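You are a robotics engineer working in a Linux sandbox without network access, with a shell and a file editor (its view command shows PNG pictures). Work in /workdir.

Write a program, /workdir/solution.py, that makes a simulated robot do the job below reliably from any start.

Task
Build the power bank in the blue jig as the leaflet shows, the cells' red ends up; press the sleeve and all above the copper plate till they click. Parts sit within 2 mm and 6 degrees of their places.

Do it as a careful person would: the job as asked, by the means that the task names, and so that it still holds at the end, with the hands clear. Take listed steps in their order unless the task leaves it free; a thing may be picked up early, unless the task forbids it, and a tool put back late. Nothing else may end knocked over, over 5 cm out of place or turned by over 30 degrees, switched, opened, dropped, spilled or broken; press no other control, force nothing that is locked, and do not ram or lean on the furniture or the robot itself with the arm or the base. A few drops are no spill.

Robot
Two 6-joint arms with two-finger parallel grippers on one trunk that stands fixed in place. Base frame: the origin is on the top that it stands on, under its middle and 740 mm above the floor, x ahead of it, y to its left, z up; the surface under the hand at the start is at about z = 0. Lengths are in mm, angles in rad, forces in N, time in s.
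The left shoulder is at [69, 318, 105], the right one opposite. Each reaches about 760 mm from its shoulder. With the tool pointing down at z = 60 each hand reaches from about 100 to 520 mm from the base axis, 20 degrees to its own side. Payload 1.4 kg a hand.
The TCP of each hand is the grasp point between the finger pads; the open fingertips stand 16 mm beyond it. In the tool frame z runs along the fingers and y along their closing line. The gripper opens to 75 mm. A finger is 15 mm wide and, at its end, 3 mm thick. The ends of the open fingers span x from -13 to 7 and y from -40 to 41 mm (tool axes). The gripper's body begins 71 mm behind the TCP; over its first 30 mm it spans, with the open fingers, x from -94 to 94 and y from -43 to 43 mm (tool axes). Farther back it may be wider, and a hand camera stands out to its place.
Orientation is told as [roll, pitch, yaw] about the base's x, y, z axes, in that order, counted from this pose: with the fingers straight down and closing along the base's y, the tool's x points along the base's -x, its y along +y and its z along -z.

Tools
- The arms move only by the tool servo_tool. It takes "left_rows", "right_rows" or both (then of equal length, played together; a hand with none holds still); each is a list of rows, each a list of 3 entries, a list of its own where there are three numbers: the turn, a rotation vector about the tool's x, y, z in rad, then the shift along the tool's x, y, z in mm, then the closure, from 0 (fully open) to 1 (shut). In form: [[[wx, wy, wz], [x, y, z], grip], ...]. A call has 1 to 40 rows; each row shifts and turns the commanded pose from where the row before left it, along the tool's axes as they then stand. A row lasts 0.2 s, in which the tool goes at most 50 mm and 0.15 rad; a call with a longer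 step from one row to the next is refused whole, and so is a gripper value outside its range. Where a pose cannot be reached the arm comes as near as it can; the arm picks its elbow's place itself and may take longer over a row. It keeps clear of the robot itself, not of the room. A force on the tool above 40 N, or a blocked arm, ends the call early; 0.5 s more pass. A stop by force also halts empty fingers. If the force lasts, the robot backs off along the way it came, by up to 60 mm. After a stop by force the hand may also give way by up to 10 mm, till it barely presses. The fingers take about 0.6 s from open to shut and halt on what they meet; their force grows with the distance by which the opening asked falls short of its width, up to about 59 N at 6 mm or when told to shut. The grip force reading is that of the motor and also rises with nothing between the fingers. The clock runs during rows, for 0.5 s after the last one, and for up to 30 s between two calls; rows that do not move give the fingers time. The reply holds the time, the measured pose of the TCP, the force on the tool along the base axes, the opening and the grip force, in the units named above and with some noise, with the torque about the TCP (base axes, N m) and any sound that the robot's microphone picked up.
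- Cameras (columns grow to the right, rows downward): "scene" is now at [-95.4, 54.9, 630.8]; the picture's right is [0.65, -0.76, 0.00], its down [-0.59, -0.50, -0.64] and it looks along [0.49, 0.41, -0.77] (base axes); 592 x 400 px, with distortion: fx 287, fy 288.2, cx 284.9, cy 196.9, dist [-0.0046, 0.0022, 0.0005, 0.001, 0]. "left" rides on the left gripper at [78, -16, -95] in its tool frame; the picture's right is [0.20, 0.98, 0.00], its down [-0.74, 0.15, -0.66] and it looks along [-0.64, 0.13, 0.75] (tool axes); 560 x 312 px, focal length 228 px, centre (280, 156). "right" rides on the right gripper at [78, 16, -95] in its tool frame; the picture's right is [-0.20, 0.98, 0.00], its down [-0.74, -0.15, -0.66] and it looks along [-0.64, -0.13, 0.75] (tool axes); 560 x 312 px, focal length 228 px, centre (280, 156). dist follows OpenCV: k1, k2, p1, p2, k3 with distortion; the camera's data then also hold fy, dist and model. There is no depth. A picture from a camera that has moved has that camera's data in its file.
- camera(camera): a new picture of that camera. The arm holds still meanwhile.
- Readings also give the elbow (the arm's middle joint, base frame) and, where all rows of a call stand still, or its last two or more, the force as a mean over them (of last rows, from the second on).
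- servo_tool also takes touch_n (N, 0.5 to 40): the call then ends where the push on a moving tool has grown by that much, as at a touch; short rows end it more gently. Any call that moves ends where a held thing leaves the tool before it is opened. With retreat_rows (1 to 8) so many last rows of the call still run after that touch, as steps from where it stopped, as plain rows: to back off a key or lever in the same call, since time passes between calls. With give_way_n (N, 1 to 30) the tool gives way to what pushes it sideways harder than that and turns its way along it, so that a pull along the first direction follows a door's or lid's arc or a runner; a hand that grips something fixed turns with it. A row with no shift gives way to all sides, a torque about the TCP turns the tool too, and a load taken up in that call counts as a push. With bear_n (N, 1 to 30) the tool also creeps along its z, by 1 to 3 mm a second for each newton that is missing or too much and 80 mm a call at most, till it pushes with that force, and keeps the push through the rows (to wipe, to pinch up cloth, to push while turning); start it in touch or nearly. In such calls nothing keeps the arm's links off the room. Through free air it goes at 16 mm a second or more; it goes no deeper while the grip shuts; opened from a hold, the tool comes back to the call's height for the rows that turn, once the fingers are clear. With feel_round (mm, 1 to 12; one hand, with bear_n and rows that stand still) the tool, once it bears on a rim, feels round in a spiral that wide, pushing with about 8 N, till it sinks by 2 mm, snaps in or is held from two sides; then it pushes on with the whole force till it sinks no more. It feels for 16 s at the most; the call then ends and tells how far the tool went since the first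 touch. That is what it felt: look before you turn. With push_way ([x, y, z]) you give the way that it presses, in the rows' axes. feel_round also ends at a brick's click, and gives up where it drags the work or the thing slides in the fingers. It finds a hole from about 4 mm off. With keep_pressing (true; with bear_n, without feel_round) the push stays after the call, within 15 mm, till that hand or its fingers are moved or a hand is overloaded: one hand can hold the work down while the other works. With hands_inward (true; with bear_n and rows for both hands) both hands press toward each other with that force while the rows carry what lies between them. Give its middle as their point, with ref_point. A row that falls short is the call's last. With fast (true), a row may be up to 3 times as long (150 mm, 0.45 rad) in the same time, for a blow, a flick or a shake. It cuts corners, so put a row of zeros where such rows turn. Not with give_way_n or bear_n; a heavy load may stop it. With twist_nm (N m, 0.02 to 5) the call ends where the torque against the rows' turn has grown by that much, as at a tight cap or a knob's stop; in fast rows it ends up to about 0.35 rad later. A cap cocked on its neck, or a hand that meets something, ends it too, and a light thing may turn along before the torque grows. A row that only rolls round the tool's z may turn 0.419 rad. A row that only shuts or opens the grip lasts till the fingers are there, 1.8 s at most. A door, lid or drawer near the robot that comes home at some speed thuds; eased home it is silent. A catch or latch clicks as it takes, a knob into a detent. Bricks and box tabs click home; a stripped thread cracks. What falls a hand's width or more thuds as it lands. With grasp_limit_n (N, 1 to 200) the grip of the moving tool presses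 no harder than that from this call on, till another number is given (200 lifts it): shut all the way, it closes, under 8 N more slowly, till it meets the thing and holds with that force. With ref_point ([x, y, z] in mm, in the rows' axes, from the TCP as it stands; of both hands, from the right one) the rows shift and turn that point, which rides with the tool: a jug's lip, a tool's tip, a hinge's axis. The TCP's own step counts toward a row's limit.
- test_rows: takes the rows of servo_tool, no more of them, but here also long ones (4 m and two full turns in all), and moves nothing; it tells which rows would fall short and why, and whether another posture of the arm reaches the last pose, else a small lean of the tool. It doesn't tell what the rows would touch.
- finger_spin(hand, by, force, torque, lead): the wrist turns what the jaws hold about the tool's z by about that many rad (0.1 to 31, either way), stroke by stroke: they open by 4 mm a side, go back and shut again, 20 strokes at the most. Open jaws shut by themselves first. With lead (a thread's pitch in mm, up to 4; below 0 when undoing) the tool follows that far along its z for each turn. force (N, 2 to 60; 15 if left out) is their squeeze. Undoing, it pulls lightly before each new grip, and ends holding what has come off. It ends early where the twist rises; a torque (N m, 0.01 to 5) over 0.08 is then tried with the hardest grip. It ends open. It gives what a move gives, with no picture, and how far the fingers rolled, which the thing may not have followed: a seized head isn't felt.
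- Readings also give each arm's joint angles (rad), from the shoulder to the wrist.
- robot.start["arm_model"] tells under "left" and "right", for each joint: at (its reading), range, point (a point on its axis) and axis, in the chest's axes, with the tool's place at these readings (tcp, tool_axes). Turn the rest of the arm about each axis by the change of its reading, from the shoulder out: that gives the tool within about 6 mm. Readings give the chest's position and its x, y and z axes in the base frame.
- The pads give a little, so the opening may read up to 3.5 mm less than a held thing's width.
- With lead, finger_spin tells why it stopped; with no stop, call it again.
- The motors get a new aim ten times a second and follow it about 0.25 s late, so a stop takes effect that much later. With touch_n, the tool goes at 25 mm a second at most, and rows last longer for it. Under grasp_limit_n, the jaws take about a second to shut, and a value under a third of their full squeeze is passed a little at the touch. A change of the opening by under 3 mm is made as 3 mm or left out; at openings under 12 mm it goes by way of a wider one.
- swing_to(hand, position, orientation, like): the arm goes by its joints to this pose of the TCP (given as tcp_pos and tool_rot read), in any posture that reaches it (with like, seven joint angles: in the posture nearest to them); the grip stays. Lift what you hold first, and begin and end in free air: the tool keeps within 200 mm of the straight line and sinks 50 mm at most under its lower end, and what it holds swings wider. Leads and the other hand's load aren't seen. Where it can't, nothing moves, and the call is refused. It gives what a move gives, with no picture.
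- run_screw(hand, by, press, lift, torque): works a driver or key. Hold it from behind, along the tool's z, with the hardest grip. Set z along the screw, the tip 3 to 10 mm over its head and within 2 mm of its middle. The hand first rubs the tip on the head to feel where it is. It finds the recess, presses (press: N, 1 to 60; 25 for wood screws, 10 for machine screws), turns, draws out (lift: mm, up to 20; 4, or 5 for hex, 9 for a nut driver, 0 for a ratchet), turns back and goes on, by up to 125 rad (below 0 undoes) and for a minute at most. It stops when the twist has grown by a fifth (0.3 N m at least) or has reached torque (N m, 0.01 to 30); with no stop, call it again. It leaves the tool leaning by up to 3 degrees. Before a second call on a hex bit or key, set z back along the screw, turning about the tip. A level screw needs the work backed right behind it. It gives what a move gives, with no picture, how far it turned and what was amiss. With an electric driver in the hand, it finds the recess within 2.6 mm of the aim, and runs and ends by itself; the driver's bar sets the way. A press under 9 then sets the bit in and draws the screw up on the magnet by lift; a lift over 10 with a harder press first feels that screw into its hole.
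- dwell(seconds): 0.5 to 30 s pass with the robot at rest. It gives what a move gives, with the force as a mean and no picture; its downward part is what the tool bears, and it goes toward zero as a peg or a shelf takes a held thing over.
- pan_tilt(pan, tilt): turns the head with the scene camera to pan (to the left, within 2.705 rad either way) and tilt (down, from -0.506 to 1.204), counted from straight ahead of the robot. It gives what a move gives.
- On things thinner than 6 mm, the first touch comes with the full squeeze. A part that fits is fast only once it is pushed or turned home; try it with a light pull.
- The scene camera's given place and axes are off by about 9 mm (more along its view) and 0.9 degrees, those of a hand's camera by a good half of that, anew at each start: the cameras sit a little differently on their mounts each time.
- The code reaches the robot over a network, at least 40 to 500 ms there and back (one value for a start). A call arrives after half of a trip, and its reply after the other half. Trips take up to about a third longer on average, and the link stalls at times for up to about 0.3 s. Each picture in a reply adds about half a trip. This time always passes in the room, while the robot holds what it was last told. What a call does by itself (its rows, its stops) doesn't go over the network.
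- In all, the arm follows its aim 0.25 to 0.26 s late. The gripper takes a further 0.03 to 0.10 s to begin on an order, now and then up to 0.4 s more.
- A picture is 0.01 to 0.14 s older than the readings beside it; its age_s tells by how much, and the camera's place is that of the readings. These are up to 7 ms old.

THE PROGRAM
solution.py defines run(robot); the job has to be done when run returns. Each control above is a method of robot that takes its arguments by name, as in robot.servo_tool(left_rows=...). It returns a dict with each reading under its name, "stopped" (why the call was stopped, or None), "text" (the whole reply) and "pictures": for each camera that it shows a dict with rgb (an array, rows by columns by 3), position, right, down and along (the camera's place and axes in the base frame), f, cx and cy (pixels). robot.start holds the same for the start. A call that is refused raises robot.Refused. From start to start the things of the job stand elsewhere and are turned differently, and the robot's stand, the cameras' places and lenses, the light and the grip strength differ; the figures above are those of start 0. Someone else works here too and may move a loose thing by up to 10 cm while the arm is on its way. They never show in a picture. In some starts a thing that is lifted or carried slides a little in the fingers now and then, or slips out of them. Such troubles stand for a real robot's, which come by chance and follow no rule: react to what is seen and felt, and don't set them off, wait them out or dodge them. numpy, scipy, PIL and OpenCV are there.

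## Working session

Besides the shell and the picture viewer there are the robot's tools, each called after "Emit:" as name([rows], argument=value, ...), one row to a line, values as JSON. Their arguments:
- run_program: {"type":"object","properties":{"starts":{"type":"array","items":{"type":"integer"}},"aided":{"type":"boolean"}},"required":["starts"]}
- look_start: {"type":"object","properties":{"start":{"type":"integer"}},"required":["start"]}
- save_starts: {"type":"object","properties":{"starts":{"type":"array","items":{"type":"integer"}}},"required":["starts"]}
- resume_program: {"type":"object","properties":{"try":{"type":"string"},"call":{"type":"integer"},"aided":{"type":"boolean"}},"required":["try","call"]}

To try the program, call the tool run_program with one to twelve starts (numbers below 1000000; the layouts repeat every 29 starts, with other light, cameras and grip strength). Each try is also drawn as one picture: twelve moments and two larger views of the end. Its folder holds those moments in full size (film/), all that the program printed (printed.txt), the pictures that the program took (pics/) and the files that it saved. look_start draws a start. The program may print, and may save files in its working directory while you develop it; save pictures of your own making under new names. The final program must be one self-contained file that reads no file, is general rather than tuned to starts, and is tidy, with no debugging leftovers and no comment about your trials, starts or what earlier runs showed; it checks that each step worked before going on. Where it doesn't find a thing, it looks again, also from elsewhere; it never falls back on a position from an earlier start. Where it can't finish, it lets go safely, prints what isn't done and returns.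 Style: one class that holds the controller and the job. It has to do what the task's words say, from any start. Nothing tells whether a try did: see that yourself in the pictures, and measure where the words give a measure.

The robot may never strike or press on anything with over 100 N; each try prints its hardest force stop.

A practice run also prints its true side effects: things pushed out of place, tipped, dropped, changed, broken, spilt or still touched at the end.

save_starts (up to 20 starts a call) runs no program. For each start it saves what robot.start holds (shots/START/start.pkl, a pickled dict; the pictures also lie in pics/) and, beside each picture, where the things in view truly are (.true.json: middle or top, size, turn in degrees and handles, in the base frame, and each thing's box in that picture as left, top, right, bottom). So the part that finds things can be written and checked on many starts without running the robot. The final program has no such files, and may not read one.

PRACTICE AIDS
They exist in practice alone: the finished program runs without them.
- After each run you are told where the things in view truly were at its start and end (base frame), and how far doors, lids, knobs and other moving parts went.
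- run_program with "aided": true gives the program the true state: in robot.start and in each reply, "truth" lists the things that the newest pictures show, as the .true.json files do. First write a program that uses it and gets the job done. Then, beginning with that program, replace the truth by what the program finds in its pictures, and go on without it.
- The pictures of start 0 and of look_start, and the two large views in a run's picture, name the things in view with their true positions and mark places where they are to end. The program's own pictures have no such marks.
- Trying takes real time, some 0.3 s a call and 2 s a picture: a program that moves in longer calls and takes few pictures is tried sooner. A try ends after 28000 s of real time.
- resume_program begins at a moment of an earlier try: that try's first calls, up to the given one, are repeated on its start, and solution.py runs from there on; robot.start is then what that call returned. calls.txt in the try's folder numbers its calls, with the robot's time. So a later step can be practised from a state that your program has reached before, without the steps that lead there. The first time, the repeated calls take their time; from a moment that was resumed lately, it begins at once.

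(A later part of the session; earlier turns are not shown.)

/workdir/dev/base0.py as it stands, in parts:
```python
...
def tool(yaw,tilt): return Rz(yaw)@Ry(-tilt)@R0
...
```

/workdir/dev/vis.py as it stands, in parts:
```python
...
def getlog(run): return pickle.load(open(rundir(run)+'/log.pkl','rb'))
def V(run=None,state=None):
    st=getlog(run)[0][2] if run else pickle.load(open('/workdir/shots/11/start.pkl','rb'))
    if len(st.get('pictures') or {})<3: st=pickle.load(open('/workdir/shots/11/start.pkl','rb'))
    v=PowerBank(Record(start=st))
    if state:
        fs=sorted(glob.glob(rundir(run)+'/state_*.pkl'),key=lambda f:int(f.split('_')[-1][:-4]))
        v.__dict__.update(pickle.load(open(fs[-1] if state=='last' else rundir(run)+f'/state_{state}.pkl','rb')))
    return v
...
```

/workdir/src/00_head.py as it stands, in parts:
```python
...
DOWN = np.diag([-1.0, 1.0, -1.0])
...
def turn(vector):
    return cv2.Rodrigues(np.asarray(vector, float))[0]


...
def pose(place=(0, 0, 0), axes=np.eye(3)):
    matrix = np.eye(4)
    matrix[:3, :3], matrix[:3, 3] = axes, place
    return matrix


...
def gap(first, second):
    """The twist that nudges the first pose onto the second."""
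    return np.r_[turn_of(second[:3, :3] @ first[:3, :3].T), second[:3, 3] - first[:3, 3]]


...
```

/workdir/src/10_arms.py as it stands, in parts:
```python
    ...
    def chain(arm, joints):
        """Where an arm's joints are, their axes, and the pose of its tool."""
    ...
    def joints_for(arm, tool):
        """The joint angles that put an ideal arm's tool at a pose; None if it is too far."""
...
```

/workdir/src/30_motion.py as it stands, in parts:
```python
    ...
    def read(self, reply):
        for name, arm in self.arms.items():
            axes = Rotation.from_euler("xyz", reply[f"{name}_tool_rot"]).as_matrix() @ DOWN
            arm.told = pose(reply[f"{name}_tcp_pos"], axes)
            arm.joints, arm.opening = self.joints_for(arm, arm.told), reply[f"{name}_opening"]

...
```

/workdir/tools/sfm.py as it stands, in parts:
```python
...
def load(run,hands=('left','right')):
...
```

```bash
cd /workdir && cat dev/e2.py tools/cmd.py tools/calls.py; cat runs/016_start31/log.txt | cut -c1-200 | head -70
```

```text
D=np.array([57.3,57.3,57.3,1,1,1])
def build(self):
    arm=self.busy;name=arm.held[0];part=PARTS[name];sup=self.built(part.on)
    now=self.tool_at(arm,arm.joints)@arm.held[1]
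    offset=min((pose(part.seat)@flat(0,0,0,k*np.pi) for k in (0,1)),key=lambda o:norm(gap(sup.pose@o,now)[:3]))
    rng=np.random.default_rng(1);at=lambda:self.tool_at(arm,arm.joints)
    tool=self.aim(arm,offset);say=self.say;S=Record(cmd=None);LOG=[]
    def swing(q):
        T=self.chain(arm,q)[2];S.cmd=q
        r=self.robot.swing_to(hand=arm.name,position=T[:3,3].tolist(),orientation=Rotation.from_matrix(T[:3,:3]@DOWN).as_euler('xyz').tolist(),like=np.insert(q,2,0).tolist());self.read(r);return r
    def play(path):
        P=[self.chain(arm,q)[2] for q in [S.cmd]+list(path)];S.cmd=path[-1]
        return self.servo(arm,[(gap(a,b).reshape(2,3)@a[:3,:3]).ravel() for a,b in zip(P,P[1:])])
    def note(tag,r,t):
        LOG.append((tag,S.cmd.copy(),arm.joints.copy(),np.r_[r[arm.name+'_moment'],r[arm.name+'_force']],r['clock']))
        say(tag,np.degrees(S.cmd-arm.joints),(gap(t,at())*D)[2:],r[arm.name+'_force'])
    Q=lambda t,h:self.reach(arm,raised(t,h),0)
    W=np.radians([1,1,-1,1,-1,1]);E=8.6
    for k in range(5):
        swing(Q(tool,E+12));note('swing',swing(Q(tool,E+4)),tool)
    def dith(q,amps,rep): return [q+W*a*(-1)**j for j,a in enumerate(amps) for _ in range(rep)]
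    for tag,amps,rep in (('d1',[.8,.65,.5,.4,.3,.2,.1,0],1),('d2',[.6,.45,.3,.15,0],2)):
      for k in range(9):
        play([Q(tool,E+7)]*2);self.say=lambda *a:None;tool=self.aim(arm,offset);self.say=say
        note(tag,play(dith(Q(tool,E+5),amps,rep)),tool)
        note('  near',play([Q(tool,h) for h in (E+3,E+1)]),tool)
        note('  down',play([Q(tool,h) for h in (E-1,E-3,E-5,E-7)]),tool)
    for k in range(12):
        if gap(tool,at())[5]<E-2.5: break
        play([Q(tool,E+7)]*2);note('x',play(dith(Q(pose((*rng.normal(0,.5,2),0))@tool,E+4),[.6,.45,.3,.15,0],2)+[Q(tool,h) for h in (E+1,E-1,E-3,E-5,E-7)]),tool)
    else: return
    for tw in [(0,0,0,0,0,-z) for z in (3,8,15,22,30,22)]+[(0,0,0,x,y,-22) for x,y in ((5,0),(-5,0),(0,5),(0,-5),(0,0))]+[(x,y,z,0,0,-22) for x,y,z in ((2,0,0),(-2,0,0),(0,2,0),(0,-2,0),(0,0,3),(0,0,-3),(0,0,0))]+[(0,0,0,0,0,-z) for z in (12,4,0)]:
        q=self.reach(arm,nudge(tool,np.array(tw)/D),0);note('press '+str(tw),play([(q+S.cmd)/2]+[q]*5),tool)
    pickle.dump(LOG,open('L.pkl','wb'))
PowerBank.build=build
"""cmd.py run first last: commanded minus measured joints"""
import sys;A=sys.argv[1:];sys.argv=['x']
exec(open('/workdir/dev/vis.py').read())
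def track(run):
    L=getlog(run);v=V(run);cmd={h:a.told.copy() for h,a in v.arms.items()};out=[]
    for k,(n,kw,r) in enumerate(L):
        if n!='servo_tool': continue
        h='left' if 'left_rows' in kw else 'right';a=v.arms[h];Q=[v.joints_for(a,cmd[h])]
        for w,s,g in kw[h+'_rows']:
            cmd[h]=cmd[h]@pose(s,turn(w));Q.append(v.joints_for(a,cmd[h]))
        q0=a.joints.copy();v.read(r)
        reset=bool(r['stopped'] or 'bear_n' in kw)
        out.append(Record(k=k,h=h,Q=np.array(Q),q0=q0,q=a.joints.copy(),r=r,kw=kw,reset=reset,cmd=cmd[h].copy(),told=a.told.copy()))
        if reset: cmd[h]=a.told.copy()
    return v,out
if A and A[0][0]=='0':
  v,O=track(A[0])
  for o in O:
    if int(A[1])<=o.k<=int(A[2]): print(o.k,o.h[0],len(o.Q)-1,'dcmd',np.degrees(o.Q[-1]-o.Q[0]).round(1),'last',np.degrees(o.Q[-1]-o.Q[-2]).round(1),'lag',np.degrees(o.Q[-1]-o.q),'mm',gap(o.told,o.cmd)[3:].round(1),'R'*o.reset)
"""calls.py run first last [t]"""
import sys;A=sys.argv[1:];sys.argv=['x']
exec(open('/workdir/dev/vis.py').read())
L=getlog(A[0]);off=0
src=open(rundir(A[0])+'/solution.py').read()
import re
m=re.search(r'CALL0=(\d+)',src);off=int(m.group(1)) if m else 0
for k in range(int(A[1]),int(A[2])+1):
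    if k-off>=len(L): break
    n,kw,r=L[k-off]
    if n!='servo_tool': print(k,n);continue
    h='left' if 'left_rows' in kw else 'right';R=kw[h+'_rows']
    print(k,h[0],'n',len(R),'t',r['clock'],'turn',np.degrees(np.sum([x[0] for x in R],0)),'shift',np.sum([x[1] for x in R],0),'pos',r[h+'_tcp_pos'],'rot',np.degrees(r[h+'_tool_rot']),'F',r[h+'_force'],'q',np.degrees(np.delete(r[h+'_joint angles'],2)).round(1),r['stopped'] or '')
    if 't' in A: print('    ',[l for l in r['text'].split('\n') if not l.startswith(('left_','right_','chest','head','clock')) and 'allow a turn' not in l])
   #138 PIC 1 left
  load cell frame 0.77 0.75 536 [-0.02 -0.02 -0.   -0.02  0.01  0.02]
  stack 0.44 396 [-0.01 -0.01 -0.45 -0.93 -0.01  0.72] bottom cap 0.37 180 [-0.   -0.   -0.01 -0.08 -0.18 -0.  ]
swing [-0.16 -0.02  0.06 -0.07  0.01  0.02] [-0.18 -0.79 -0.55 12.74] [0.0, -0.2, -0.6]
swing [-0.04 -0.03  0.35 -0.3   0.04  0.02] [-0.06 -0.1  -0.55 13.93] [1.1, -1.3, 1.4]
swing [-0.12  0.02  0.14 -0.14  0.04  0.06] [-0.18 -0.59 -0.54 13.34] [1.0, -1.0, 1.2]
swing [-0.04 -0.03  0.21 -0.17  0.04  0.03] [-0.06 -0.1  -0.45 13.34] [-0.2, -1.3, 1.9]
swing [-0.01 -0.04  0.26 -0.17 -0.01  0.06] [-0.06  0.3  -0.45 13.44] [1.1, -4.0, 3.6]
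   #150 PIC 2 left
d1 [ 0.02  0.14 -0.4   0.32  0.03  0.1 ] [-0.08 -0.19  0.45 12.69] [-0.6, 1.5, -1.0]
  near [ 0.01  0.12  0.42 -0.43  0.06  0.09] [-0.08  0.1  -0.35 12.08] [0.5, 0.8, -0.6]
  down [-0.05  0.49  1.17 -1.4   0.03  0.03] [-0.08 -0.11 -0.54  9.68] [1.7, -2.9, 4.2]
   #155 PIC 3 left
d1 [-0.22 -0.31  0.41 -0.07 -0.1  -0.  ] [-0.22 -0.15 -1.87 13.4 ] [-0.6, -0.1, -0.1]
  near [-0.25 -0.06  0.4  -0.42 -0.03 -0.03] [-0.22 -1.14 -0.97 11.01] [1.9, -2.8, 2.2]
  down [-0.16  0.45  1.12 -1.28 -0.07 -0.  ] [-0.16 -0.36 -0.95  9.2 ] [2.1, -3.1, 5.0]
   #160 PIC 4 left
d1 [-0.11 -0.33  0.    0.02  0.04 -0.09] [-0.02 -0.8  -0.33 11.67] [0.3, -1.2, -0.4]
  near [-0.07 -0.18  0.32 -0.34 -0.03 -0.05] [-0.02 -0.31 -0.22  9.97] [1.1, -2.8, 1.7]
  down [-0.08  0.6   0.91 -1.25 -0.02 -0.07] [-0.02 -0.52 -0.09  9.26] [0.9, -2.8, 5.5]
   #165 PIC 5 left
d1 [-0.05 -0.26 -0.19  0.34  0.09 -0.07] [ 0.02 -0.39 -0.57 11.15] [0.8, -1.1, -0.6]
  near [ 0.09 -0.01  0.17 -0.11  0.06  0.01] [ 0.08  0.5  -0.06 10.25] [4.3, -8.8, 3.8]
  down [-0.13  0.38  1.26 -1.48 -0.01 -0.09] [-0.04 -0.5  -0.75  9.45] [3.5, -4.8, 5.8]
   #170 PIC 6 left
d1 [-0.04 -0.16 -0.25  0.15  0.08  0.1 ] [-0.14 -0.7   0.37 11.65] [-0.1, 0.6, 0.3]
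  near [-0.04  0.1   0.01 -0.21  0.04  0.1 ] [-0.14 -0.6   0.48 10.35] [0.9, -1.6, -0.3]
  down [-0.06  0.61  0.73 -1.14  0.1   0.08] [-0.14 -0.82  0.2   8.54] [-0.6, -0.5, 5.4]
   #175 PIC 7 left
d1 [-0.06 -0.07 -0.09  0.35  0.01  0.01] [-0.07  0.15 -1.05 12.64] [2.5, -3.9, 0.2]
  near [-0.06 -0.06  0.31 -0.22  0.05  0.01] [-0.07 -0.14 -0.75 10.54] [0.7, 0.1, 1.3]
  down [-0.14  0.46  1.18 -1.34  0.07 -0.08] [-0.07 -0.65 -1.13  9.44] [2.5, -3.8, 5.8]
   #180 PIC 8 left
d1 [-0.07 -0.1  -0.36  0.33  0.03 -0.1 ] [ 0.03 -0.75  0.13 11.47] [-2.4, 4.0, -1.7]
  near [-0.14  0.03  0.14 -0.1   0.02 -0.18] [ 0.04 -0.76 -0.76 10.36] [-0.4, -0.8, 0.2]
  down [-0.21  0.61  0.94 -1.13 -0.11 -0.13] [-0.08 -0.68 -0.94  9.36] [0.7, -2.2, 4.7]
   #185 PIC 9 left
d1 [-0.24  0.07 -0.15  0.05 -0.11 -0.2 ] [-0.04 -1.32 -0.29 13.51] [-2.1, 1.9, -1.8]
  near [-0.22  0.05  0.46 -0.3  -0.04 -0.13] [-0.09 -0.64 -1.58 11.79] [-0.6, 0.5, 0.8]
  down [-0.39  0.34  1.26 -1.48 -0.1  -0.24] [-0.15 -1.73 -1.48  9.2 ] [3.5, -6.2, 8.3]
   #190 PIC 10 left
d1 [-0.15 -0.23  0.27 -0.12 -0.1  -0.06] [-0.09 -0.22 -0.9  13.37] [-0.4, -0.8, -0.1]
  near [-0.17 -0.04  0.23 -0.28 -0.1  -0.09] [-0.09 -0.72 -0.39 10.48] [0.7, -2.1, 1.3]
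  down [-0.21  0.55  1.03 -1.36 -0.05 -0.07] [-0.14 -1.03 -0.57  9.47] [1.1, -1.0, 3.7]
   #195 PIC 11 left
d2 [-0.22 -0.17  0.04  0.24 -0.16 -0.28] [ 0.06 -0.41 -1.45 12.66] [-0.4, -0.4, 0.3]
  near [-0.18 -0.1   0.14 -0.09 -0.12 -0.24] [ 0.06 -0.7  -0.65  9.67] [0.7, -0.8, 0.7]
  down [-0.17  0.24  1.4  -1.58 -0.06 -0.23] [ 0.06 -0.6  -0.94  9.16] [3.4, -7.1, 8.6]
   #200 PIC 12 left
d2 [-0.24 -0.08 -0.07  0.21  0.08  0.02] [-0.26 -1.19 -1.35 12.72] [-0.3, 1.6, -0.5]
  near [-0.24  0.03  0.14 -0.11  0.08  0.02] [-0.26 -1.29 -1.14 10.32] [-0.9, -0.3, 1.6]
  down [-0.29  0.5   1.06 -1.29  0.07 -0.03] [-0.26 -1.5  -1.33  9.22] [3.3, -4.5, 4.3]
   #205 PIC 13 left
d2 [-0.22 -0.4   0.15 -0.11  0.27 -0.05] [-0.17 -1.87 -1.1  11.82] [0.1, -1.3, -0.9]
  near [-0.19 -0.27  0.43 -0.37  0.23 -0.14] [-0.05 -1.48 -1.29  9.82] [3.1, -4.1, 1.7]
  down [-0.27  0.42  1.21 -1.48  0.18 -0.22] [-0.05 -1.89 -1.37  9.42] [3.7, -4.6, 7.6]
   #210 PIC 14 left
d2 [-0.18  0.13 -0.66  0.45  0.13  0.08] [-0.26 -1.79  0.23 11.61] [0.4, 0.2, -1.2]
  near [-0.24  0.18  0.11 -0.12  0.08  0.02] [-0.25 -1.31 -1.06 11.1 ] [-0.6, -0.5, 0.7]
  down [-0.28  0.81  0.67 -1.    0.   -0.03] [-0.25 -1.52 -0.84  9.4 ] [2.0, -3.8, 5.4]
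   #215 PIC 15 left
d2 [-0.38 -0.02 -0.26  0.23  0.01 -0.11] [-0.27 -2.22 -1.05 12.39] [-1.2, 1.5, 0.0]
  near [-0.34  0.13  0.   -0.04  0.1  -0.06] [-0.27 -2.03 -1.23 10.38] [1.2, -0.8, -0.2]
  down [-0.39  0.49  1.05 -1.34  0.03 -0.12] [-0.27 -2.13 -1.43  9.18] [2.0, -3.2, 5.7]
   #220 PIC 16 left
d2 [-0.36 -0.18  0.12  0.07  0.06 -0.33] [-0.03 -1.89 -1.98 12.97] [-0.3, -0.3, -0.1]
  near [-0.34 -0.04  0.39 -0.33  0.06 -0.31] [-0.03 -1.89 -1.68 10.97] [0.3, -0.6, 1.1]
  down [-0.46  0.26  1.37 -1.55 -0.03 -0.43] [-0.03 -2.29 -1.98  9.17] [3.1, -4.7, 5.2]
   #225 PIC 17 left
d2 [-0.45 -0.12 -0.09  0.19 -0.01 -0.19] [-0.26 -2.24 -1.79 12.49] [-1.7, 2.3, -0.7]
```

```bash
cd /workdir && cat dev/vis.py | head -60; cat > /tmp/d.py <<'E'
import sys;sys.argv=['x']
exec(open('/workdir/dev/vis.py').read())
L=getlog('016_start31');v=V('013_start31');a=v.arms['left']
cmd=None;acc=np.zeros(3);n=0
for k,(nm,kw,r) in enumerate(L):
    if nm=='swing_to':
        cmd=pose(kw['position'],Rotation.from_euler('xyz',kw['orientation']).as_matrix()@DOWN);acc[:]=0
    if nm!='servo_tool' or cmd is None: continue
    for w,s,g in kw['left_rows']:
        acc+=cmd[:3,:3]@np.cross(w,s);cmd=cmd@pose(s,turn(w))
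    v.read(r)
    if len(kw['left_rows'])>=8: print(k,len(kw['left_rows']),'meas-cmd',gap(cmd,a.told)*[57,57,57,1,1,1],'acc wxs',acc)
E
python /tmp/d.py
```

```text
import sys,pickle,numpy as np,cv2,glob,os,time
exec(''.join(open(f).read() for f in sorted(glob.glob('/workdir/src/[0-9]*.py'))))
np.set_printoptions(precision=2,suppress=True,linewidth=170)
I4=np.eye(4)
VERB=[0]
def _say(self,*a):
    if VERB[0]: print(*[round(float(x),2) if isinstance(x,(float,np.floating)) else x for x in a])
PowerBank.say=_say;PowerBank.show=lambda *a:None;PowerBank.mark=lambda s,t:None
def rundir(run): return glob.glob(f'/workdir/runs/{run}*')[0]
def getlog(run): return pickle.load(open(rundir(run)+'/log.pkl','rb'))
def V(run=None,state=None):
    st=getlog(run)[0][2] if run else pickle.load(open('/workdir/shots/11/start.pkl','rb'))
    if len(st.get('pictures') or {})<3: st=pickle.load(open('/workdir/shots/11/start.pkl','rb'))
    v=PowerBank(Record(start=st))
    if state:
        fs=sorted(glob.glob(rundir(run)+'/state_*.pkl'),key=lambda f:int(f.split('_')[-1][:-4]))
        v.__dict__.update(pickle.load(open(fs[-1] if state=='last' else rundir(run)+f'/state_{state}.pkl','rb')))
    return v
def loadviews(v,run,scene=False,only=None):
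    L=getlog(run);last=L[0][2];out=[];k=0
    for n,kw,r in L:
        if 'clock' in r: last=r
        if n=='camera':
            k+=1
            if only and k not in only: continue
            for h,p in r['pictures'].items():
                if h=='scene' and not scene: continue
                w=v.view_of(h,p);w.name=f'{run[:3]}/{k}';w.k=k;w.truth=r.get('truth')
                if h!='scene':
                    arm=v.arms[h];w.joints=v.joints_for(arm,w.told@inverse(arm.mount));w.opening=last[h+'_opening'];v.place_view(w)
                out.append(w)
    return out
def overlay(v,view,fits,sc=3,pad=25,box=None,gam=.75,title='',dots=True,full=False):
    px=np.vstack(([] if full else [f.seen.pixels for f in fits if f.count]) or [np.array([[0,0],[599,399]])])
    lo=np.maximum(px.min(0)-pad,0).astype(int);hi=np.minimum(px.max(0)+pad,view.free.shape[::-1]).astype(int)
    if box: sc=min(box[0]/(hi[0]-lo[0]),box[1]/(hi[1]-lo[1]))
    im=(255*np.clip(view.image[lo[1]:hi[1],lo[0]:hi[0]]/235,0,1)**gam).astype(np.uint8)[...,::-1]
    im=cv2.resize(im,None,fx=sc,fy=sc,interpolation=cv2.INTER_CUBIC)
    for f in fits:
        if not f.count or not dots: continue
        for p,w in zip(f.seen.pixels,f.pull):
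            cv2.circle(im,tuple(np.rint(((p-lo+.5)*sc-.5)*16).astype(int)),14 if sc>1.6 else 6,(0,255,0) if w>.25 else (255,0,255),-1,cv2.LINE_AA,4)
    if view.camera!='scene': im=im[::-1,::-1].copy()
    cv2.putText(im,title,(3,12),0,.42,(0,255,255))
    return im
def tile(ims,cols,out='/workdir/view/a.png'):
    w=max(i.shape[1] for i in ims);h=max(i.shape[0] for i in ims)
    M=np.zeros((h*((len(ims)+cols-1)//cols),w*cols,3),np.uint8)
    for k,i in enumerate(ims): M[k//cols*h:k//cols*h+i.shape[0],k%cols*w:k%cols*w+i.shape[1]]=i
    cv2.imwrite(out,M)
def upgrade(v):
    for h,a in v.arms.items():
        if len(a.errors)==16: a.errors=np.r_[a.errors[:10],0,0,0,a.errors[10:]];a.slot=ERRORS*(h=='right')
    for s in v.sightings:
        for x in s.seen: x.trust=1
    v.calibrate(1);v.calibrate(1);v.calibrate(6);return v
14 8 meas-cmd [-0.07 -0.   -0.08 -0.18  0.43 -0.92] acc wxs [-0.29  0.09  0.97]
19 8 meas-cmd [ 0.02 -0.1  -0.22 -0.13 -1.88 -0.2 ] acc wxs [-0.6   0.21  1.98]
24 8 meas-cmd [ 0.24  0.19 -0.02 -0.8  -0.33 -1.94] acc wxs [-0.85  0.24  2.93]
29 8 meas-cmd [ 0.04  0.13  0.02 -0.38 -0.58 -2.45] acc wxs [-1.16  0.35  3.92]
34 8 meas-cmd [ 0.18  0.2  -0.14 -0.7   0.36 -1.97] acc wxs [-1.42  0.4   4.92]
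39 8 meas-cmd [-0.17 -0.09 -0.07  0.18 -1.07 -0.95] acc wxs [-1.7   0.45  5.88]
44 8 meas-cmd [ 0.1   0.1   0.03 -0.75  0.12 -2.14] acc wxs [-1.98  0.54  6.87]
49 8 meas-cmd [ 0.07 -0.08 -0.03 -1.32 -0.3  -0.1 ] acc wxs [-2.28  0.64  7.86]
54 8 meas-cmd [ 0.12 -0.04 -0.09 -0.21 -0.9  -0.23] acc wxs [-2.54  0.67  8.83]
59 10 meas-cmd [-0.01 -0.19  0.06 -0.39 -1.46 -0.94] acc wxs [-2.68  0.73  9.23]
64 10 meas-cmd [-0.09  0.04 -0.26 -1.18 -1.37 -0.88] acc wxs [-2.8   0.77  9.61]
69 10 meas-cmd [ 0.18  0.41 -0.17 -1.88 -1.11 -1.77] acc wxs [-2.92  0.79  9.99]
74 10 meas-cmd [-0.01  0.15 -0.26 -1.8   0.21 -2.  ] acc wxs [-3.06  0.85 10.38]
79 10 meas-cmd [ 0.04  0.03 -0.27 -2.22 -1.07 -1.22] acc wxs [-3.17  0.86 10.76]
84 10 meas-cmd [-0.04  0.05 -0.03 -1.88 -2.   -0.62] acc wxs [-3.31  0.91 11.15]
89 10 meas-cmd [ 0.01 -0.   -0.26 -2.24 -1.81 -1.11] acc wxs [-3.42  0.93 11.53]
94 10 meas-cmd [-0.2  -0.04 -0.33 -2.24 -1.99 -0.94] acc wxs [-3.57  1.   11.93]
99 10 meas-cmd [ 0.25  0.19 -0.05 -2.84 -0.96 -1.58] acc wxs [-3.67  1.   12.31]
103 15 meas-cmd [-0.26 -0.2  -0.28 -2.45 -1.53  7.31] acc wxs [-3.81  1.04 12.7 ]
105 15 meas-cmd [-0.49 -0.26 -0.22 -3.15 -2.33  7.31] acc wxs [-3.95  1.07 13.08]
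107 15 meas-cmd [-0.26 -0.2  -0.1  -2.05 -1.83  7.31] acc wxs [-4.09  1.11 13.46]
109 15 meas-cmd [-0.38 -0.09 -0.22 -3.45 -2.43  7.11] acc wxs [-4.23  1.15 13.85]
111 15 meas-cmd [ 0.02 -0.09 -0.11 -2.95 -2.23  7.21] acc wxs [-4.37  1.18 14.24]
113 15 meas-cmd [-0.09  0.02 -0.33 -3.55 -2.23  7.01] acc wxs [-4.51  1.22 14.62]
115 15 meas-cmd [-0.15 -0.03 -0.22 -4.25 -2.53  7.01] acc wxs [-4.65  1.25 15.01]
117 15 meas-cmd [-0.21  0.03 -0.22 -4.25 -2.03  6.91] acc wxs [-4.78  1.29 15.41]
119 15 meas-cmd [ 0.02  0.14 -0.39 -4.35 -2.73  7.11] acc wxs [-4.92  1.33 15.79]
121 15 meas-cmd [-0.15  0.03 -0.22 -4.85 -2.13  7.11] acc wxs [-5.06  1.36 16.18]
123 15 meas-cmd [-0.21  0.14 -0.34 -4.15 -2.43  7.01] acc wxs [-5.2   1.4  16.57]
125 15 meas-cmd [-0.21  0.14 -0.28 -3.85 -2.93  6.91] acc wxs [-5.34  1.43 16.95]
```

```bash
cd /workdir && tail -3 runs/016_start31/calls.txt | cut -c1-600; cat > /tmp/d.py <<'E'
import sys;sys.argv=['x']
exec(open('/workdir/dev/vis.py').read())
for run in ('016_start31',):
  L=getlog(run);v=V('013_start31');a=v.arms['left']
  for ds,dw in ((9,9),(1,9),(2,9),(9,3),(1,3),(9,4),(0,9)):
    cmd=None;out=[]
    for k,(nm,kw,r) in enumerate(L):
        if nm=='swing_to':
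            cmd=pose(kw['position'],Rotation.from_euler('xyz',kw['orientation']).as_matrix()@DOWN)
        if nm!='servo_tool' or cmd is None: continue
        for w,s,g in kw['left_rows']:
            cmd=cmd@pose(np.round(s,ds),turn(np.round(w,dw)))
        v.read(r)
        if len(kw['left_rows'])>=8: out.append(gap(cmd,a.told)*[57,57,57,1,1,1])
    out=np.array(out);print(ds,dw,out[:4].mean(0),out[14:18].mean(0),out[-4:].mean(0))
print(L[-1][2]['text'])
E
python /tmp/d.py; cat dev/exp_motion.py | head -50
```

```text
260 458.6 s servo_tool
261 459.6 s servo_tool
262 463.1 s servo_tool
9 9 [ 0.06  0.06 -0.08 -0.37 -0.59 -1.38] [ 0.01  0.05 -0.17 -2.3  -1.69 -1.07] [-0.13  0.11 -0.31 -4.3  -2.56  7.03]
1 9 [ 0.06  0.06 -0.08 -0.21 -0.45 -1.27] [ 0.01  0.05 -0.17  0.08 -0.24 -0.7 ] [-0.13  0.11 -0.31 -0.33 -0.16  7.33]
2 9 [ 0.06  0.06 -0.08 -0.39 -0.62 -1.39] [ 0.01  0.05 -0.17 -2.39 -1.7  -0.94] [-0.13  0.11 -0.31 -4.38 -2.53  7.3 ]
9 3 [ 0.01  0.   -0.16 -0.38 -0.58 -1.38] [-0.05 -0.22 -0.53 -2.33 -1.64 -1.07] [-0.45 -0.18 -0.65 -4.29 -2.52  6.98]
1 3 [ 0.01  0.   -0.16 -0.22 -0.44 -1.27] [-0.05 -0.22 -0.53  0.04 -0.17 -0.71] [-0.45 -0.18 -0.65 -0.33 -0.1   7.26]
9 4 [ 0.06  0.06 -0.08 -0.37 -0.59 -1.38] [ 0.01  0.07 -0.2  -2.3  -1.69 -1.07] [-0.12  0.13 -0.34 -4.31 -2.55  7.03]
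0 9 [ 0.06  0.06 -0.08  1.41  1.8  -0.95] [ 0.01  0.05 -0.17 -0.28 14.21 -7.01] [ -0.13   0.11  -0.31 -14.81  24.4   -8.53]
clock: 463.1
left_tcp_pos: [254.7, 5.6, 57.5]
left_tool_rot: [-0.016, -0.011, -1.579]
left_force: [2.0, -3.2, 5.2]
left_moment: [-0.11, 0.13, -0.05]
left_opening: 44.8
left_gripper_force: 45.4
left_joint angles: [1.042, 0.476, 0.0, 1.501, 1.164, 1.552, -0.538]
left_elbow: [131.0, 177.9, 340.0]
right_tcp_pos: [267.2, -293.8, 433.4]
right_tool_rot: [0.035, -1.241, -0.03]
right_force: [0.1, 0.0, 0.3]
right_moment: [-0.01, -0.01, 0.02]
right_opening: 52.5
right_gripper_force: 0.1
right_joint angles: [0.068, -0.564, 0.0, 1.278, 1.185, 1.627, 0.031]
right_elbow: [-61.0, -307.9, 328.2]
left joints allow a turn about the tool's z of: [1.571, -2.618]
chest position: [0.2, -0.1, 105.2]
chest axes: [[1.0, 0.0, 0.0], [0.0, 1.0, 0.0], [0.0, 0.0, 1.0]]
head pan, tilt: [0.033, 1.1]
def run(robot):
    b=Bot(robot);H=('left','right');rs=np.random.RandomState(0)
    cmd={h:ik(h,*b.pose(h)) for h in H};D=[]
    def play(paths,tag,hold=0):
        rows={}
        for h in H:
            P=[fk(h,q) for q in [cmd[h]]+list(paths[h])]
            rows[h+'_rows']=[[list(map(float,Rot.from_matrix(A[1].T@B[1]).as_rotvec())),list(map(float,A[1].T@(B[0]-A[0]))),0] for A,B in zip(P,P[1:])]+[[[0,0,0],[0,0,0],0]]*hold
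            cmd[h]=paths[h][-1]
        r=b.call('servo_tool',**rows)
        D.append((tag,{h:(cmd[h].copy(),ik(h,*b.pose(h)),r[h+'_force']) for h in H},r['stopped'],r['clock']))
    def to(q,n,tag,hold=0): play({h:[cmd[h]+(q[h]-cmd[h])*(i+1)/n for i in range(n)] for h in H},tag,hold)
    def by(d,n,tag,hold=0): to({h:cmd[h]+d for h in H},n,tag,hold)
    d=np.radians
    to({h:ik(h,[260,-SG[h]*300,170],tool(0,.3)) for h in H},30,'go')
    for k,(p,yaw,tilt) in enumerate([([250,130,150],-1.4,.3),([330,300,140],0.3,.2)]):
        Q={h:ik(h,[p[0],-SG[h]*p[1],p[2]],tool(-SG[h]*yaw,tilt)) for h in H}
        to({h:Q[h]-d(2) for h in H},30,'go');to(Q,4,f'A{k}')
        for i in range(6): by(d(.05),1,f'A{k}')
        for i in range(22): by(-d(.1),1,f'A{k}')
        for i in range(10): by(d(.25),1,f'A{k}')
        for n,hold in ((1,0),(4,0),(4,3),(10,0)):
            for i in range(4):
                e=rs.randn(6)*d(.3);s=1 if i%2 else -1
                to({h:Q[h]+e-s*d(2) for h in H},2,'x');to({h:Q[h]+e for h in H},n,f'B{k} {n} {hold} {s}',hold)
        for i in range(6):
            e=rs.randn(6)*d(.3)
            play({h:[Q[h]+e+d(a)*(-1)**(j//2) for j,a in enumerate(np.repeat([1.5,1.1,.8,.6,.45,.3,.2,.1,0],2))] for h in H},f'C{k}')
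        for i in range(3): by(0,5,f'D{k}')
    pickle.dump(D,open('D.pkl','wb'))
```

```bash
cd /workdir && cat > /tmp/d.py <<'E'
import sys;sys.argv=['x']
exec(open('/workdir/dev/vis.py').read())
L=getlog('016_start31');v=V('013_start31');a=v.arms['left']
cmd=None;G={}
for k,(nm,kw,r) in enumerate(L):
    if nm=='swing_to':
        cmd=pose(kw['position'],Rotation.from_euler('xyz',kw['orientation']).as_matrix()@DOWN)
    if nm!='servo_tool' or cmd is None: continue
    z0=cmd[2,3]
    for w,s,g in kw['left_rows']:
        cmd=cmd@pose(np.round(s,1),turn(np.round(w,4)))
    v.read(r)
    G.setdefault((len(kw['left_rows']),int(np.sign(cmd[2,3]-z0))),[]).append(np.r_[gap(cmd,a.told)*[57,57,57,1,1,1],np.degrees(v.joints_for(a,cmd)-a.joints)])
for k,g in G.items():
    g=np.array(g);print(k,len(g),'mean',g.mean(0));print('        std',g.std(0))
print(cmd)
E
python /tmp/d.py; python - <<'E'
import pickle,numpy as np
np.set_printoptions(precision=2,suppress=True,linewidth=200)
D=pickle.load(open('/workdir/runs/009_start11/D.pkl','rb'))
for tag,d,st,c in D[:62]:
    print(tag,np.degrees(d['left'][0]-D[2][1]['left'][0])[0].round(2),np.degrees(d['left'][0]-d['left'][1]),d['left'][2])
E
```

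```text
(2, 1) 30 mean [ 0.07  0.08 -0.22 -0.43  0.59 -1.61 -0.02  0.03 -0.42  0.29  0.04  0.2 ]
        std [0.17 0.13 0.12 0.58 0.65 1.   0.07 0.15 0.25 0.15 0.08 0.13]
(8, -1) 9 mean [ 0.06  0.04 -0.07 -0.07 -0.04 -1.1  -0.02 -0.1  -0.11  0.14  0.    0.06]
        std [0.12 0.11 0.07 0.43 0.75 0.87 0.08 0.17 0.27 0.18 0.07 0.08]
(2, -1) 18 mean [-0.01  0.03 -0.13  0.09  0.01  1.1   0.02  0.03  0.2  -0.25  0.04  0.15]
        std [0.1  0.09 0.13 0.41 0.43 0.7  0.09 0.11 0.19 0.14 0.08 0.12]
(4, -1) 18 mean [-0.21 -0.11 -0.14 -0.02 -0.09  7.84 -0.02  0.54  1.05 -1.35  0.01  0.13]
        std [0.1  0.08 0.11 0.3  0.41 0.23 0.07 0.14 0.21 0.16 0.07 0.12]
(10, -1) 9 mean [ 0.02  0.09 -0.2   0.01  0.   -0.92  0.01 -0.08 -0.1   0.11  0.07  0.21]
        std [0.13 0.16 0.13 0.34 0.63 0.45 0.05 0.14 0.23 0.17 0.11 0.14]
(15, -1) 12 mean [-0.18 -0.01 -0.28 -0.12 -0.18  7.44 -0.02  0.46  1.06 -1.36  0.08  0.26]
        std [0.15 0.13 0.08 0.55 0.29 0.17 0.07 0.16 0.21 0.2  0.09 0.1 ]
[[  0.     1.    -0.01 254.36]
 [  1.    -0.    -0.01   6.01]
 [ -0.01  -0.01  -1.    50.31]
 [  0.     0.     0.     1.  ]]
go -40.8 [-0.18 -0.29  0.4  -0.4   0.05 -0.01] [2.6, -0.2, 0.8]
go -2.0 [ 0.26  0.31 -0.28 -0.16 -0.05 -0.31] [0.7, 1.3, 1.1]
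A0 0.0 [ 0.09 -0.03  0.36 -0.06  0.5   0.31] [-1.6, 1.1, -1.0]
A0 0.05 [ 0.14 -0.01  0.44 -0.04  0.59  0.36] [-0.7, 0.5, -0.7]
A0 0.1 [0.09 0.06 0.31 0.11 0.52 0.22] [4.0, -0.6, 2.5]
A0 0.15 [0.2  0.05 0.4  0.1  0.68 0.35] [0.7, -0.1, 0.3]
A0 0.2 [ 0.11 -0.09  0.24 -0.08  0.41  0.21] [5.6, -3.4, 4.7]
A0 0.25 [ 0.12 -0.11  0.2  -0.05  0.49  0.15] [-0.2, 1.8, -0.2]
A0 0.3 [ 0.09 -0.01  0.18  0.03  0.52  0.12] [3.4, -1.0, 1.9]
A0 0.2 [ 0.01 -0.12  0.09 -0.07  0.43  0.04] [0.8, 0.8, -1.3]
A0 0.1 [-0.01 -0.18 -0.03 -0.04  0.32 -0.01] [-0.6, 0.9, -1.6]
A0 -0.0 [-0.16 -0.29 -0.08 -0.17  0.21 -0.16] [-0.1, -0.1, -0.1]
A0 -0.1 [ 0.05 -0.33  0.   -0.3   0.31  0.  ] [-1.1, -0.4, -0.7]
A0 -0.2 [-0.01 -0.31  0.01 -0.38  0.27 -0.11] [-0.2, 0.1, -0.4]
A0 -0.3 [-0.17 -0.58  0.28 -0.53  0.06 -0.3 ] [-0.6, -1.3, -0.7]
A0 -0.4 [-0.15 -0.51  0.33 -0.36  0.07  0.1 ] [5.1, -4.9, 3.2]
A0 -0.5 [-0.08 -0.48  0.3  -0.45 -0.1  -0.11] [1.2, -1.9, -0.2]
A0 -0.6 [-0.09 -0.45  0.17 -0.5  -0.2  -0.15] [0.5, -0.3, 0.0]
A0 -0.7 [ 0.17 -0.4   0.12 -0.52  0.01 -0.08] [0.1, -0.8, -0.7]
A0 -0.8 [-0.12 -0.49  0.3  -0.63 -0.15 -0.03] [3.7, -1.7, 2.1]
A0 -0.9 [ 0.15 -0.27  0.2  -0.57  0.08  0.11] [0.1, -1.5, 0.1]
A0 -1.0 [-0.2  -0.25  0.03 -0.43 -0.29 -0.18] [3.9, -1.3, 2.2]
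A0 -1.1 [ 0.09 -0.36  0.03 -0.49  0.1  -0.11] [0.5, -1.0, -0.2]
A0 -1.2 [ 0.09 -0.47  0.15 -0.61 -0.13 -0.2 ] [-2.3, 0.1, -5.3]
A0 -1.3 [ 0.18 -0.39  0.18 -0.52  0.19  0.08] [0.8, -0.6, 0.8]
A0 -1.4 [ 0.21 -0.46  0.23 -0.58  0.01  0.15] [3.1, -2.9, 3.0]
A0 -1.5 [-0.11 -0.51  0.47 -0.55 -0.17 -0.17] [4.0, -2.2, 4.3]
A0 -1.6 [ 0.08 -0.52  0.35 -0.55 -0.1  -0.1 ] [-1.2, -0.4, 0.1]
A0 -1.7 [ 0.26 -0.26  0.17 -0.24  0.09  0.1 ] [1.7, -2.5, 1.4]
A0 -1.8 [ 0.16 -0.4   0.15 -0.38 -0.01  0.  ] [-1.7, 0.7, -2.2]
A0 -1.9 [-0.17 -0.34  0.1  -0.39 -0.25  0.09] [2.8, -0.4, 1.7]
A0 -1.65 [ 0.1  -0.02  0.33 -0.14  0.12  0.35] [1.2, -0.2, 0.6]
A0 -1.4 [0.12 0.2  0.09 0.12 0.11 0.04] [0.0, 1.4, 0.7]
A0 -1.15 [0.23 0.19 0.29 0.01 0.23 0.22] [3.4, -1.3, 4.6]
A0 -0.9 [0.4  0.09 0.29 0.11 0.37 0.3 ] [-5.4, 2.6, -4.8]
A0 -0.65 [0.42 0.13 0.34 0.15 0.45 0.59] [0.9, 0.1, 0.7]
A0 -0.4 [0.44 0.16 0.17 0.09 0.56 0.62] [5.0, -2.5, 4.5]
A0 -0.15 [0.23 0.3  0.18 0.15 0.18 0.38] [0.3, 0.7, 0.3]
A0 0.1 [0.36 0.13 0.39 0.02 0.35 0.58] [-1.1, 2.7, 0.3]
A0 0.35 [0.47 0.18 0.05 0.13 0.48 0.32] [-4.0, 1.4, -2.4]
A0 0.6 [0.26 0.07 0.21 0.08 0.38 0.31] [3.9, -1.1, 3.5]
x 2.53 [0.15 0.19 0.36 0.03 0.18 0.39] [1.7, 0.1, 2.4]
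B0 1 0 -1 0.53 [ 0.04 -0.41  0.01 -0.51 -0.18 -0.14] [-5.3, 2.4, -4.9]
x -1.71 [ 0.05 -0.17 -0.   -0.5  -0.15 -0.07] [3.4, -4.7, 3.7]
B0 1 0 1 0.29 [ 0.11  0.14  0.55 -0.27  0.04  0.36] [-0.2, 1.2, -0.5]
x 2.23 [ 0.19  0.26  0.33 -0.    0.32  0.53] [1.5, -0.8, 2.9]
B0 1 0 -1 0.23 [-0.09 -0.15 -0.09 -0.65 -0.05 -0.16] [-4.5, 0.4, -5.4]
x -1.91 [-0.4  -0.38  0.09 -0.57 -0.39 -0.13] [4.2, -2.0, 3.0]
B0 1 0 1 0.09 [ 0.37  0.17  0.4  -0.03  0.52  0.59] [2.1, -2.6, 2.0]
x 2.68 [0.41 0.31 0.25 0.14 0.55 0.7 ] [2.0, -1.5, 2.8]
B0 4 0 -1 0.68 [ 0.11 -0.49  0.01 -0.58 -0.1   0.28] [-2.2, 0.3, -3.0]
x -1.95 [ 0.14 -0.19 -0.17 -0.51 -0.11  0.21] [2.6, -3.2, 4.7]
B0 4 0 1 0.05 [0.29 0.04 0.48 0.01 0.44 0.3 ] [0.9, 0.3, -0.8]
x 2.37 [ 0.34  0.2   0.38 -0.07  0.42  0.65] [1.8, -1.5, 3.2]
B0 4 0 -1 0.37 [-0.13 -0.4  -0.01 -0.57 -0.19 -0.26] [0.0, -0.5, -1.2]
x -2.51 [-0.19 -0.39 -0.04 -0.54 -0.54 -0.21] [0.1, -0.8, -0.8]
B0 4 0 1 -0.51 [0.29 0.14 0.28 0.18 0.28 0.34] [-0.6, -0.1, 0.1]
x 1.52 [ 0.42 -0.    0.35 -0.01  0.43  0.65] [1.7, -0.8, -1.2]
B0 4 3 -1 -0.48 [ 0.08 -0.26 -0.13 -0.46 -0.19  0.2 ] [-0.4, -0.5, -1.0]
x -2.01 [-0.07 -0.58  0.3  -0.67 -0.24 -0.07] [2.9, -3.8, 3.7]
B0 4 3 1 -0.01 [0.21 0.31 0.27 0.27 0.34 0.26] [0.4, -0.3, 0.9]
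x 1.8 [0.12 0.37 0.38 0.11 0.25 0.31] [0.2, 0.0, -0.1]
```

```bash
cd /workdir && cat > /tmp/d.py <<'E'
import sys;sys.argv=['x']
exec(open('/workdir/dev/vis.py').read())
v=V('013_start31');a=v.arms['left']
for run in ('016_start31',):
  L=getlog(run);cmd=None;T=[];G=[]
  for k,(nm,kw,r) in enumerate(L):
    if nm=='swing_to':
        cmd=pose(kw['position'],Rotation.from_euler('xyz',kw['orientation']).as_matrix()@DOWN)
    if nm!='servo_tool' or cmd is None: continue
    for w,s,g in kw['left_rows']:
        cmd=cmd@pose(np.round(s,1),turn(np.round(w,4)))
    v.read(r);P,W,tool=v.chain(a,a.joints)
    tau=W@np.array(r['left_moment'])+np.cross(W,tool[:3,3]-P)@np.array(r['left_force'])/1000
    T.append(tau);G.append(v.joints_for(a,cmd)-a.joints)
  T=np.array(T);G=np.array(G)
  for j in range(6):
    c=np.polyfit(G[:,j],T[:,j],1);print(j,c,'res',np.std(T[:,j]-np.polyval(c,G[:,j])).round(3),'std tau',T[:,j].std().round(3),'corr',np.corrcoef(G[:,j],T[:,j])[0,1].round(2))
  for t,g in list(zip(T,G))[:16]: print(t,np.degrees(g))
E
python /tmp/d.py; grep -v "PIC\|load\|stack" runs/015_start31/log.txt | cut -c1-230 | tail -32
```

```text
0 [1.87 0.05] res 0.185 std tau 0.185 corr 0.01
1 [-155.36   -0.08] res 0.841 std tau 1.136 corr -0.67
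2 [-114.26   -0.09] res 0.826 std tau 1.53 corr -0.84
3 [39.57  0.1 ] res 0.546 std tau 0.737 corr 0.67
4 [-0.71  0.01] res 0.1 std tau 0.1 corr -0.01
5 [ 2.5  -0.03] res 0.087 std tau 0.087 corr 0.07
[-0.18  0.33  0.51  0.24  0.09 -0.01] [-0.11 -0.03 -0.38  0.39  0.01 -0.05]
[-0.08  0.41  0.66  0.35  0.07 -0.01] [ 0.01  0.15 -0.41  0.32  0.03  0.09]
[-0.3   0.24  0.27  0.1   0.15 -0.03] [ 0.01  0.13  0.41 -0.44  0.06  0.09]
[ 0.09 -1.73 -2.02 -0.83  0.02 -0.09] [-0.02  0.5   1.17 -1.41  0.02  0.05]
[ 0.03  0.17 -0.43 -0.61 -0.01 -0.1 ] [-0.06  0.07 -0.43  0.29  0.02  0.02]
[ 0.17  0.05  0.09  0.06 -0.09  0.06] [-0.19 -0.3   0.43 -0.09 -0.09  0.03]
[ 0.01 -0.78 -1.31 -0.63  0.09 -0.09] [-0.21 -0.06  0.42 -0.44 -0.02  0.01]
[ 0.04 -1.68 -1.96 -0.56  0.24 -0.13] [-0.1   0.46  1.14 -1.31 -0.07  0.06]
[-0.1   0.15  0.81  0.66  0.03  0.03] [-0.09 -0.15  0.26  0.02 -0.03  0.07]
[ 0.14  0.09 -0.24 -0.29 -0.09 -0.  ] [-0.07 -0.32  0.02  0.    0.04 -0.05]
[ 0.23 -0.76 -1.25 -0.7  -0.09 -0.04] [-0.02 -0.17  0.34 -0.36 -0.03  0.  ]
[ 0.26 -2.1  -2.12 -0.64  0.01 -0.01] [-0.01  0.62  0.92 -1.27 -0.02  0.01]
[-0.21  0.8   1.03  0.38  0.03  0.03] [ 0.    0.01 -0.11  0.11 -0.04  0.02]
[-0.01  0.14 -0.25 -0.35  0.02 -0.04] [ 0.02 -0.24 -0.18  0.32  0.1  -0.  ]
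[ 0.45 -1.72 -3.56 -2.22 -0.03 -0.13] [ 0.17  0.01  0.18 -0.14  0.06  0.09]
[-0.05 -2.32 -3.01 -1.33  0.12 -0.17] [-0.03  0.4   1.28 -1.51 -0.01  0.01]
every row is in reach
 up25 [-0.55  0.13  0.51  1.45 -4.72  9.71]
 swing [-0.05 -1.    0.1  -0.07  0.37 -0.21] [1.57 0.28 5.5 ] 19.7 None
   #218 l n=2 {'bear_n': 8, 'feel_round': 8} pos [258.0, 7.5, 48.6] F [-1.0, 2.6, 11.9] op 44.8  {'the left tool went since the first touch': [-0.2, -1.3, -3.4]}
F 8 (2, 0.5) [0.11 1.81 1.84 4.69] [ 0.22 -0.54 -0.88 -0.58] 17.1
every row is in reach
 up25 [ 3.2   1.16  0.07  0.08 -2.64  1.29]
 swing [-0.1  -0.71  0.47 -0.85 -0.23  0.08] [ 0.77 -1.52  1.7 ] 19.6 None
   #224 l n=2 {'bear_n': 8, 'feel_round': 8} pos [256.3, 8.3, 48.9] F [2.9, -3.7, 11.0] op 44.8  {'the left tool went since the first touch': [-1.6, 1.5, -3.9]}
F 8 (-1, -2) [-0.18 -1.1  -1.86  7.2 ] [-0.29 -2.32  0.05 -0.22] 17.8
every row is in reach
 up25 [ 1.12 -1.21 -0.08 -3.35  2.09  6.42]
 swing [-0.16 -0.09 -0.38  0.36 -0.51 -0.1 ] [-0.23 -0.52  2.  ] 20.2 None
   #230 l n=2 {'bear_n': 8, 'feel_round': 12} pos [260.6, 5.9, 51.9] F [0.5, 0.5, 12.2] op 44.8  {'the left tool went since the first touch': [0.9, -1.9, -1.5]}
F 12 (2, 0.5) [0.05 3.38 1.42 7.52] [ 0.35  1.92 -2.34  2.74] 17.3
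every row is in reach
 up25 [-0.29 -1.41  0.23  0.34 -3.84  6.39]
 swing [-0.24 -0.35 -0.4   0.34 -0.9  -0.18] [-0.53 -1.12  3.4 ] 19.7 None
   #236 l n=2 {'bear_n': 8, 'feel_round': 12} pos [256.2, 4.9, 47.0] F [1.0, 5.4, 11.5] op 44.8  {'the left tool went since the first touch': [0.0, -0.2, -1.4]}
F 12 (-1, -2) [-0.07 -0.4  -1.08  6.63] [ 0.21 -2.34 -3.5  -2.18] 17.8
every row is in reach
 up25 [ 3.18  0.12  0.27 -2.22 -3.64  1.93]
 swing [-0.26 -0.72  0.43 -0.37 -0.71 -0.2 ] [-0.33 -0.12  2.1 ] 20.2 None
   #242 l n=15 {'touch_n': 3} pos [263.0, 10.4, 72.0] F [0.6, -1.1, -0.3] op 44.8 stopped in row 2 (left hand): the force on the tool changed by as much as was asked; the commanded pose now lies on the row's line, as far along as 
touch 3 [ 0.87 -0.15  0.05  4.41  2.05 22.84]
 up10 [ 0.53  0.03  0.05  4.51  1.26 30.01]
   #246 l n=15 {'touch_n': 6} pos [260.1, 8.4, 84.0] F [-0.2, 1.1, -1.6] op 44.8 stopped in row 2 (left hand): the force on the tool changed by as much as was asked; the commanded pose now lies on the row's line, as far along as t
touch 6 [-0.37  0.66  0.05  1.52  0.12 34.77]
 up10 [-0.42  0.55 -0.    2.32 -0.59 43.46]
   #250 l n=15 {'touch_n': 10} pos [260.7, 7.2, 56.9] F [-1.3, 0.5, 0.5] op 44.8 stopped in row 15 (left hand): the force on the tool changed by as much as was asked; the commanded pose now lies on the row's line, as far along as 
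touch 10 [-0.15  0.14  0.05  2.08 -1.04  7.67]
 up10 [ 0.08  0.03 -0.18  2.18 -1.98 15.17]
```

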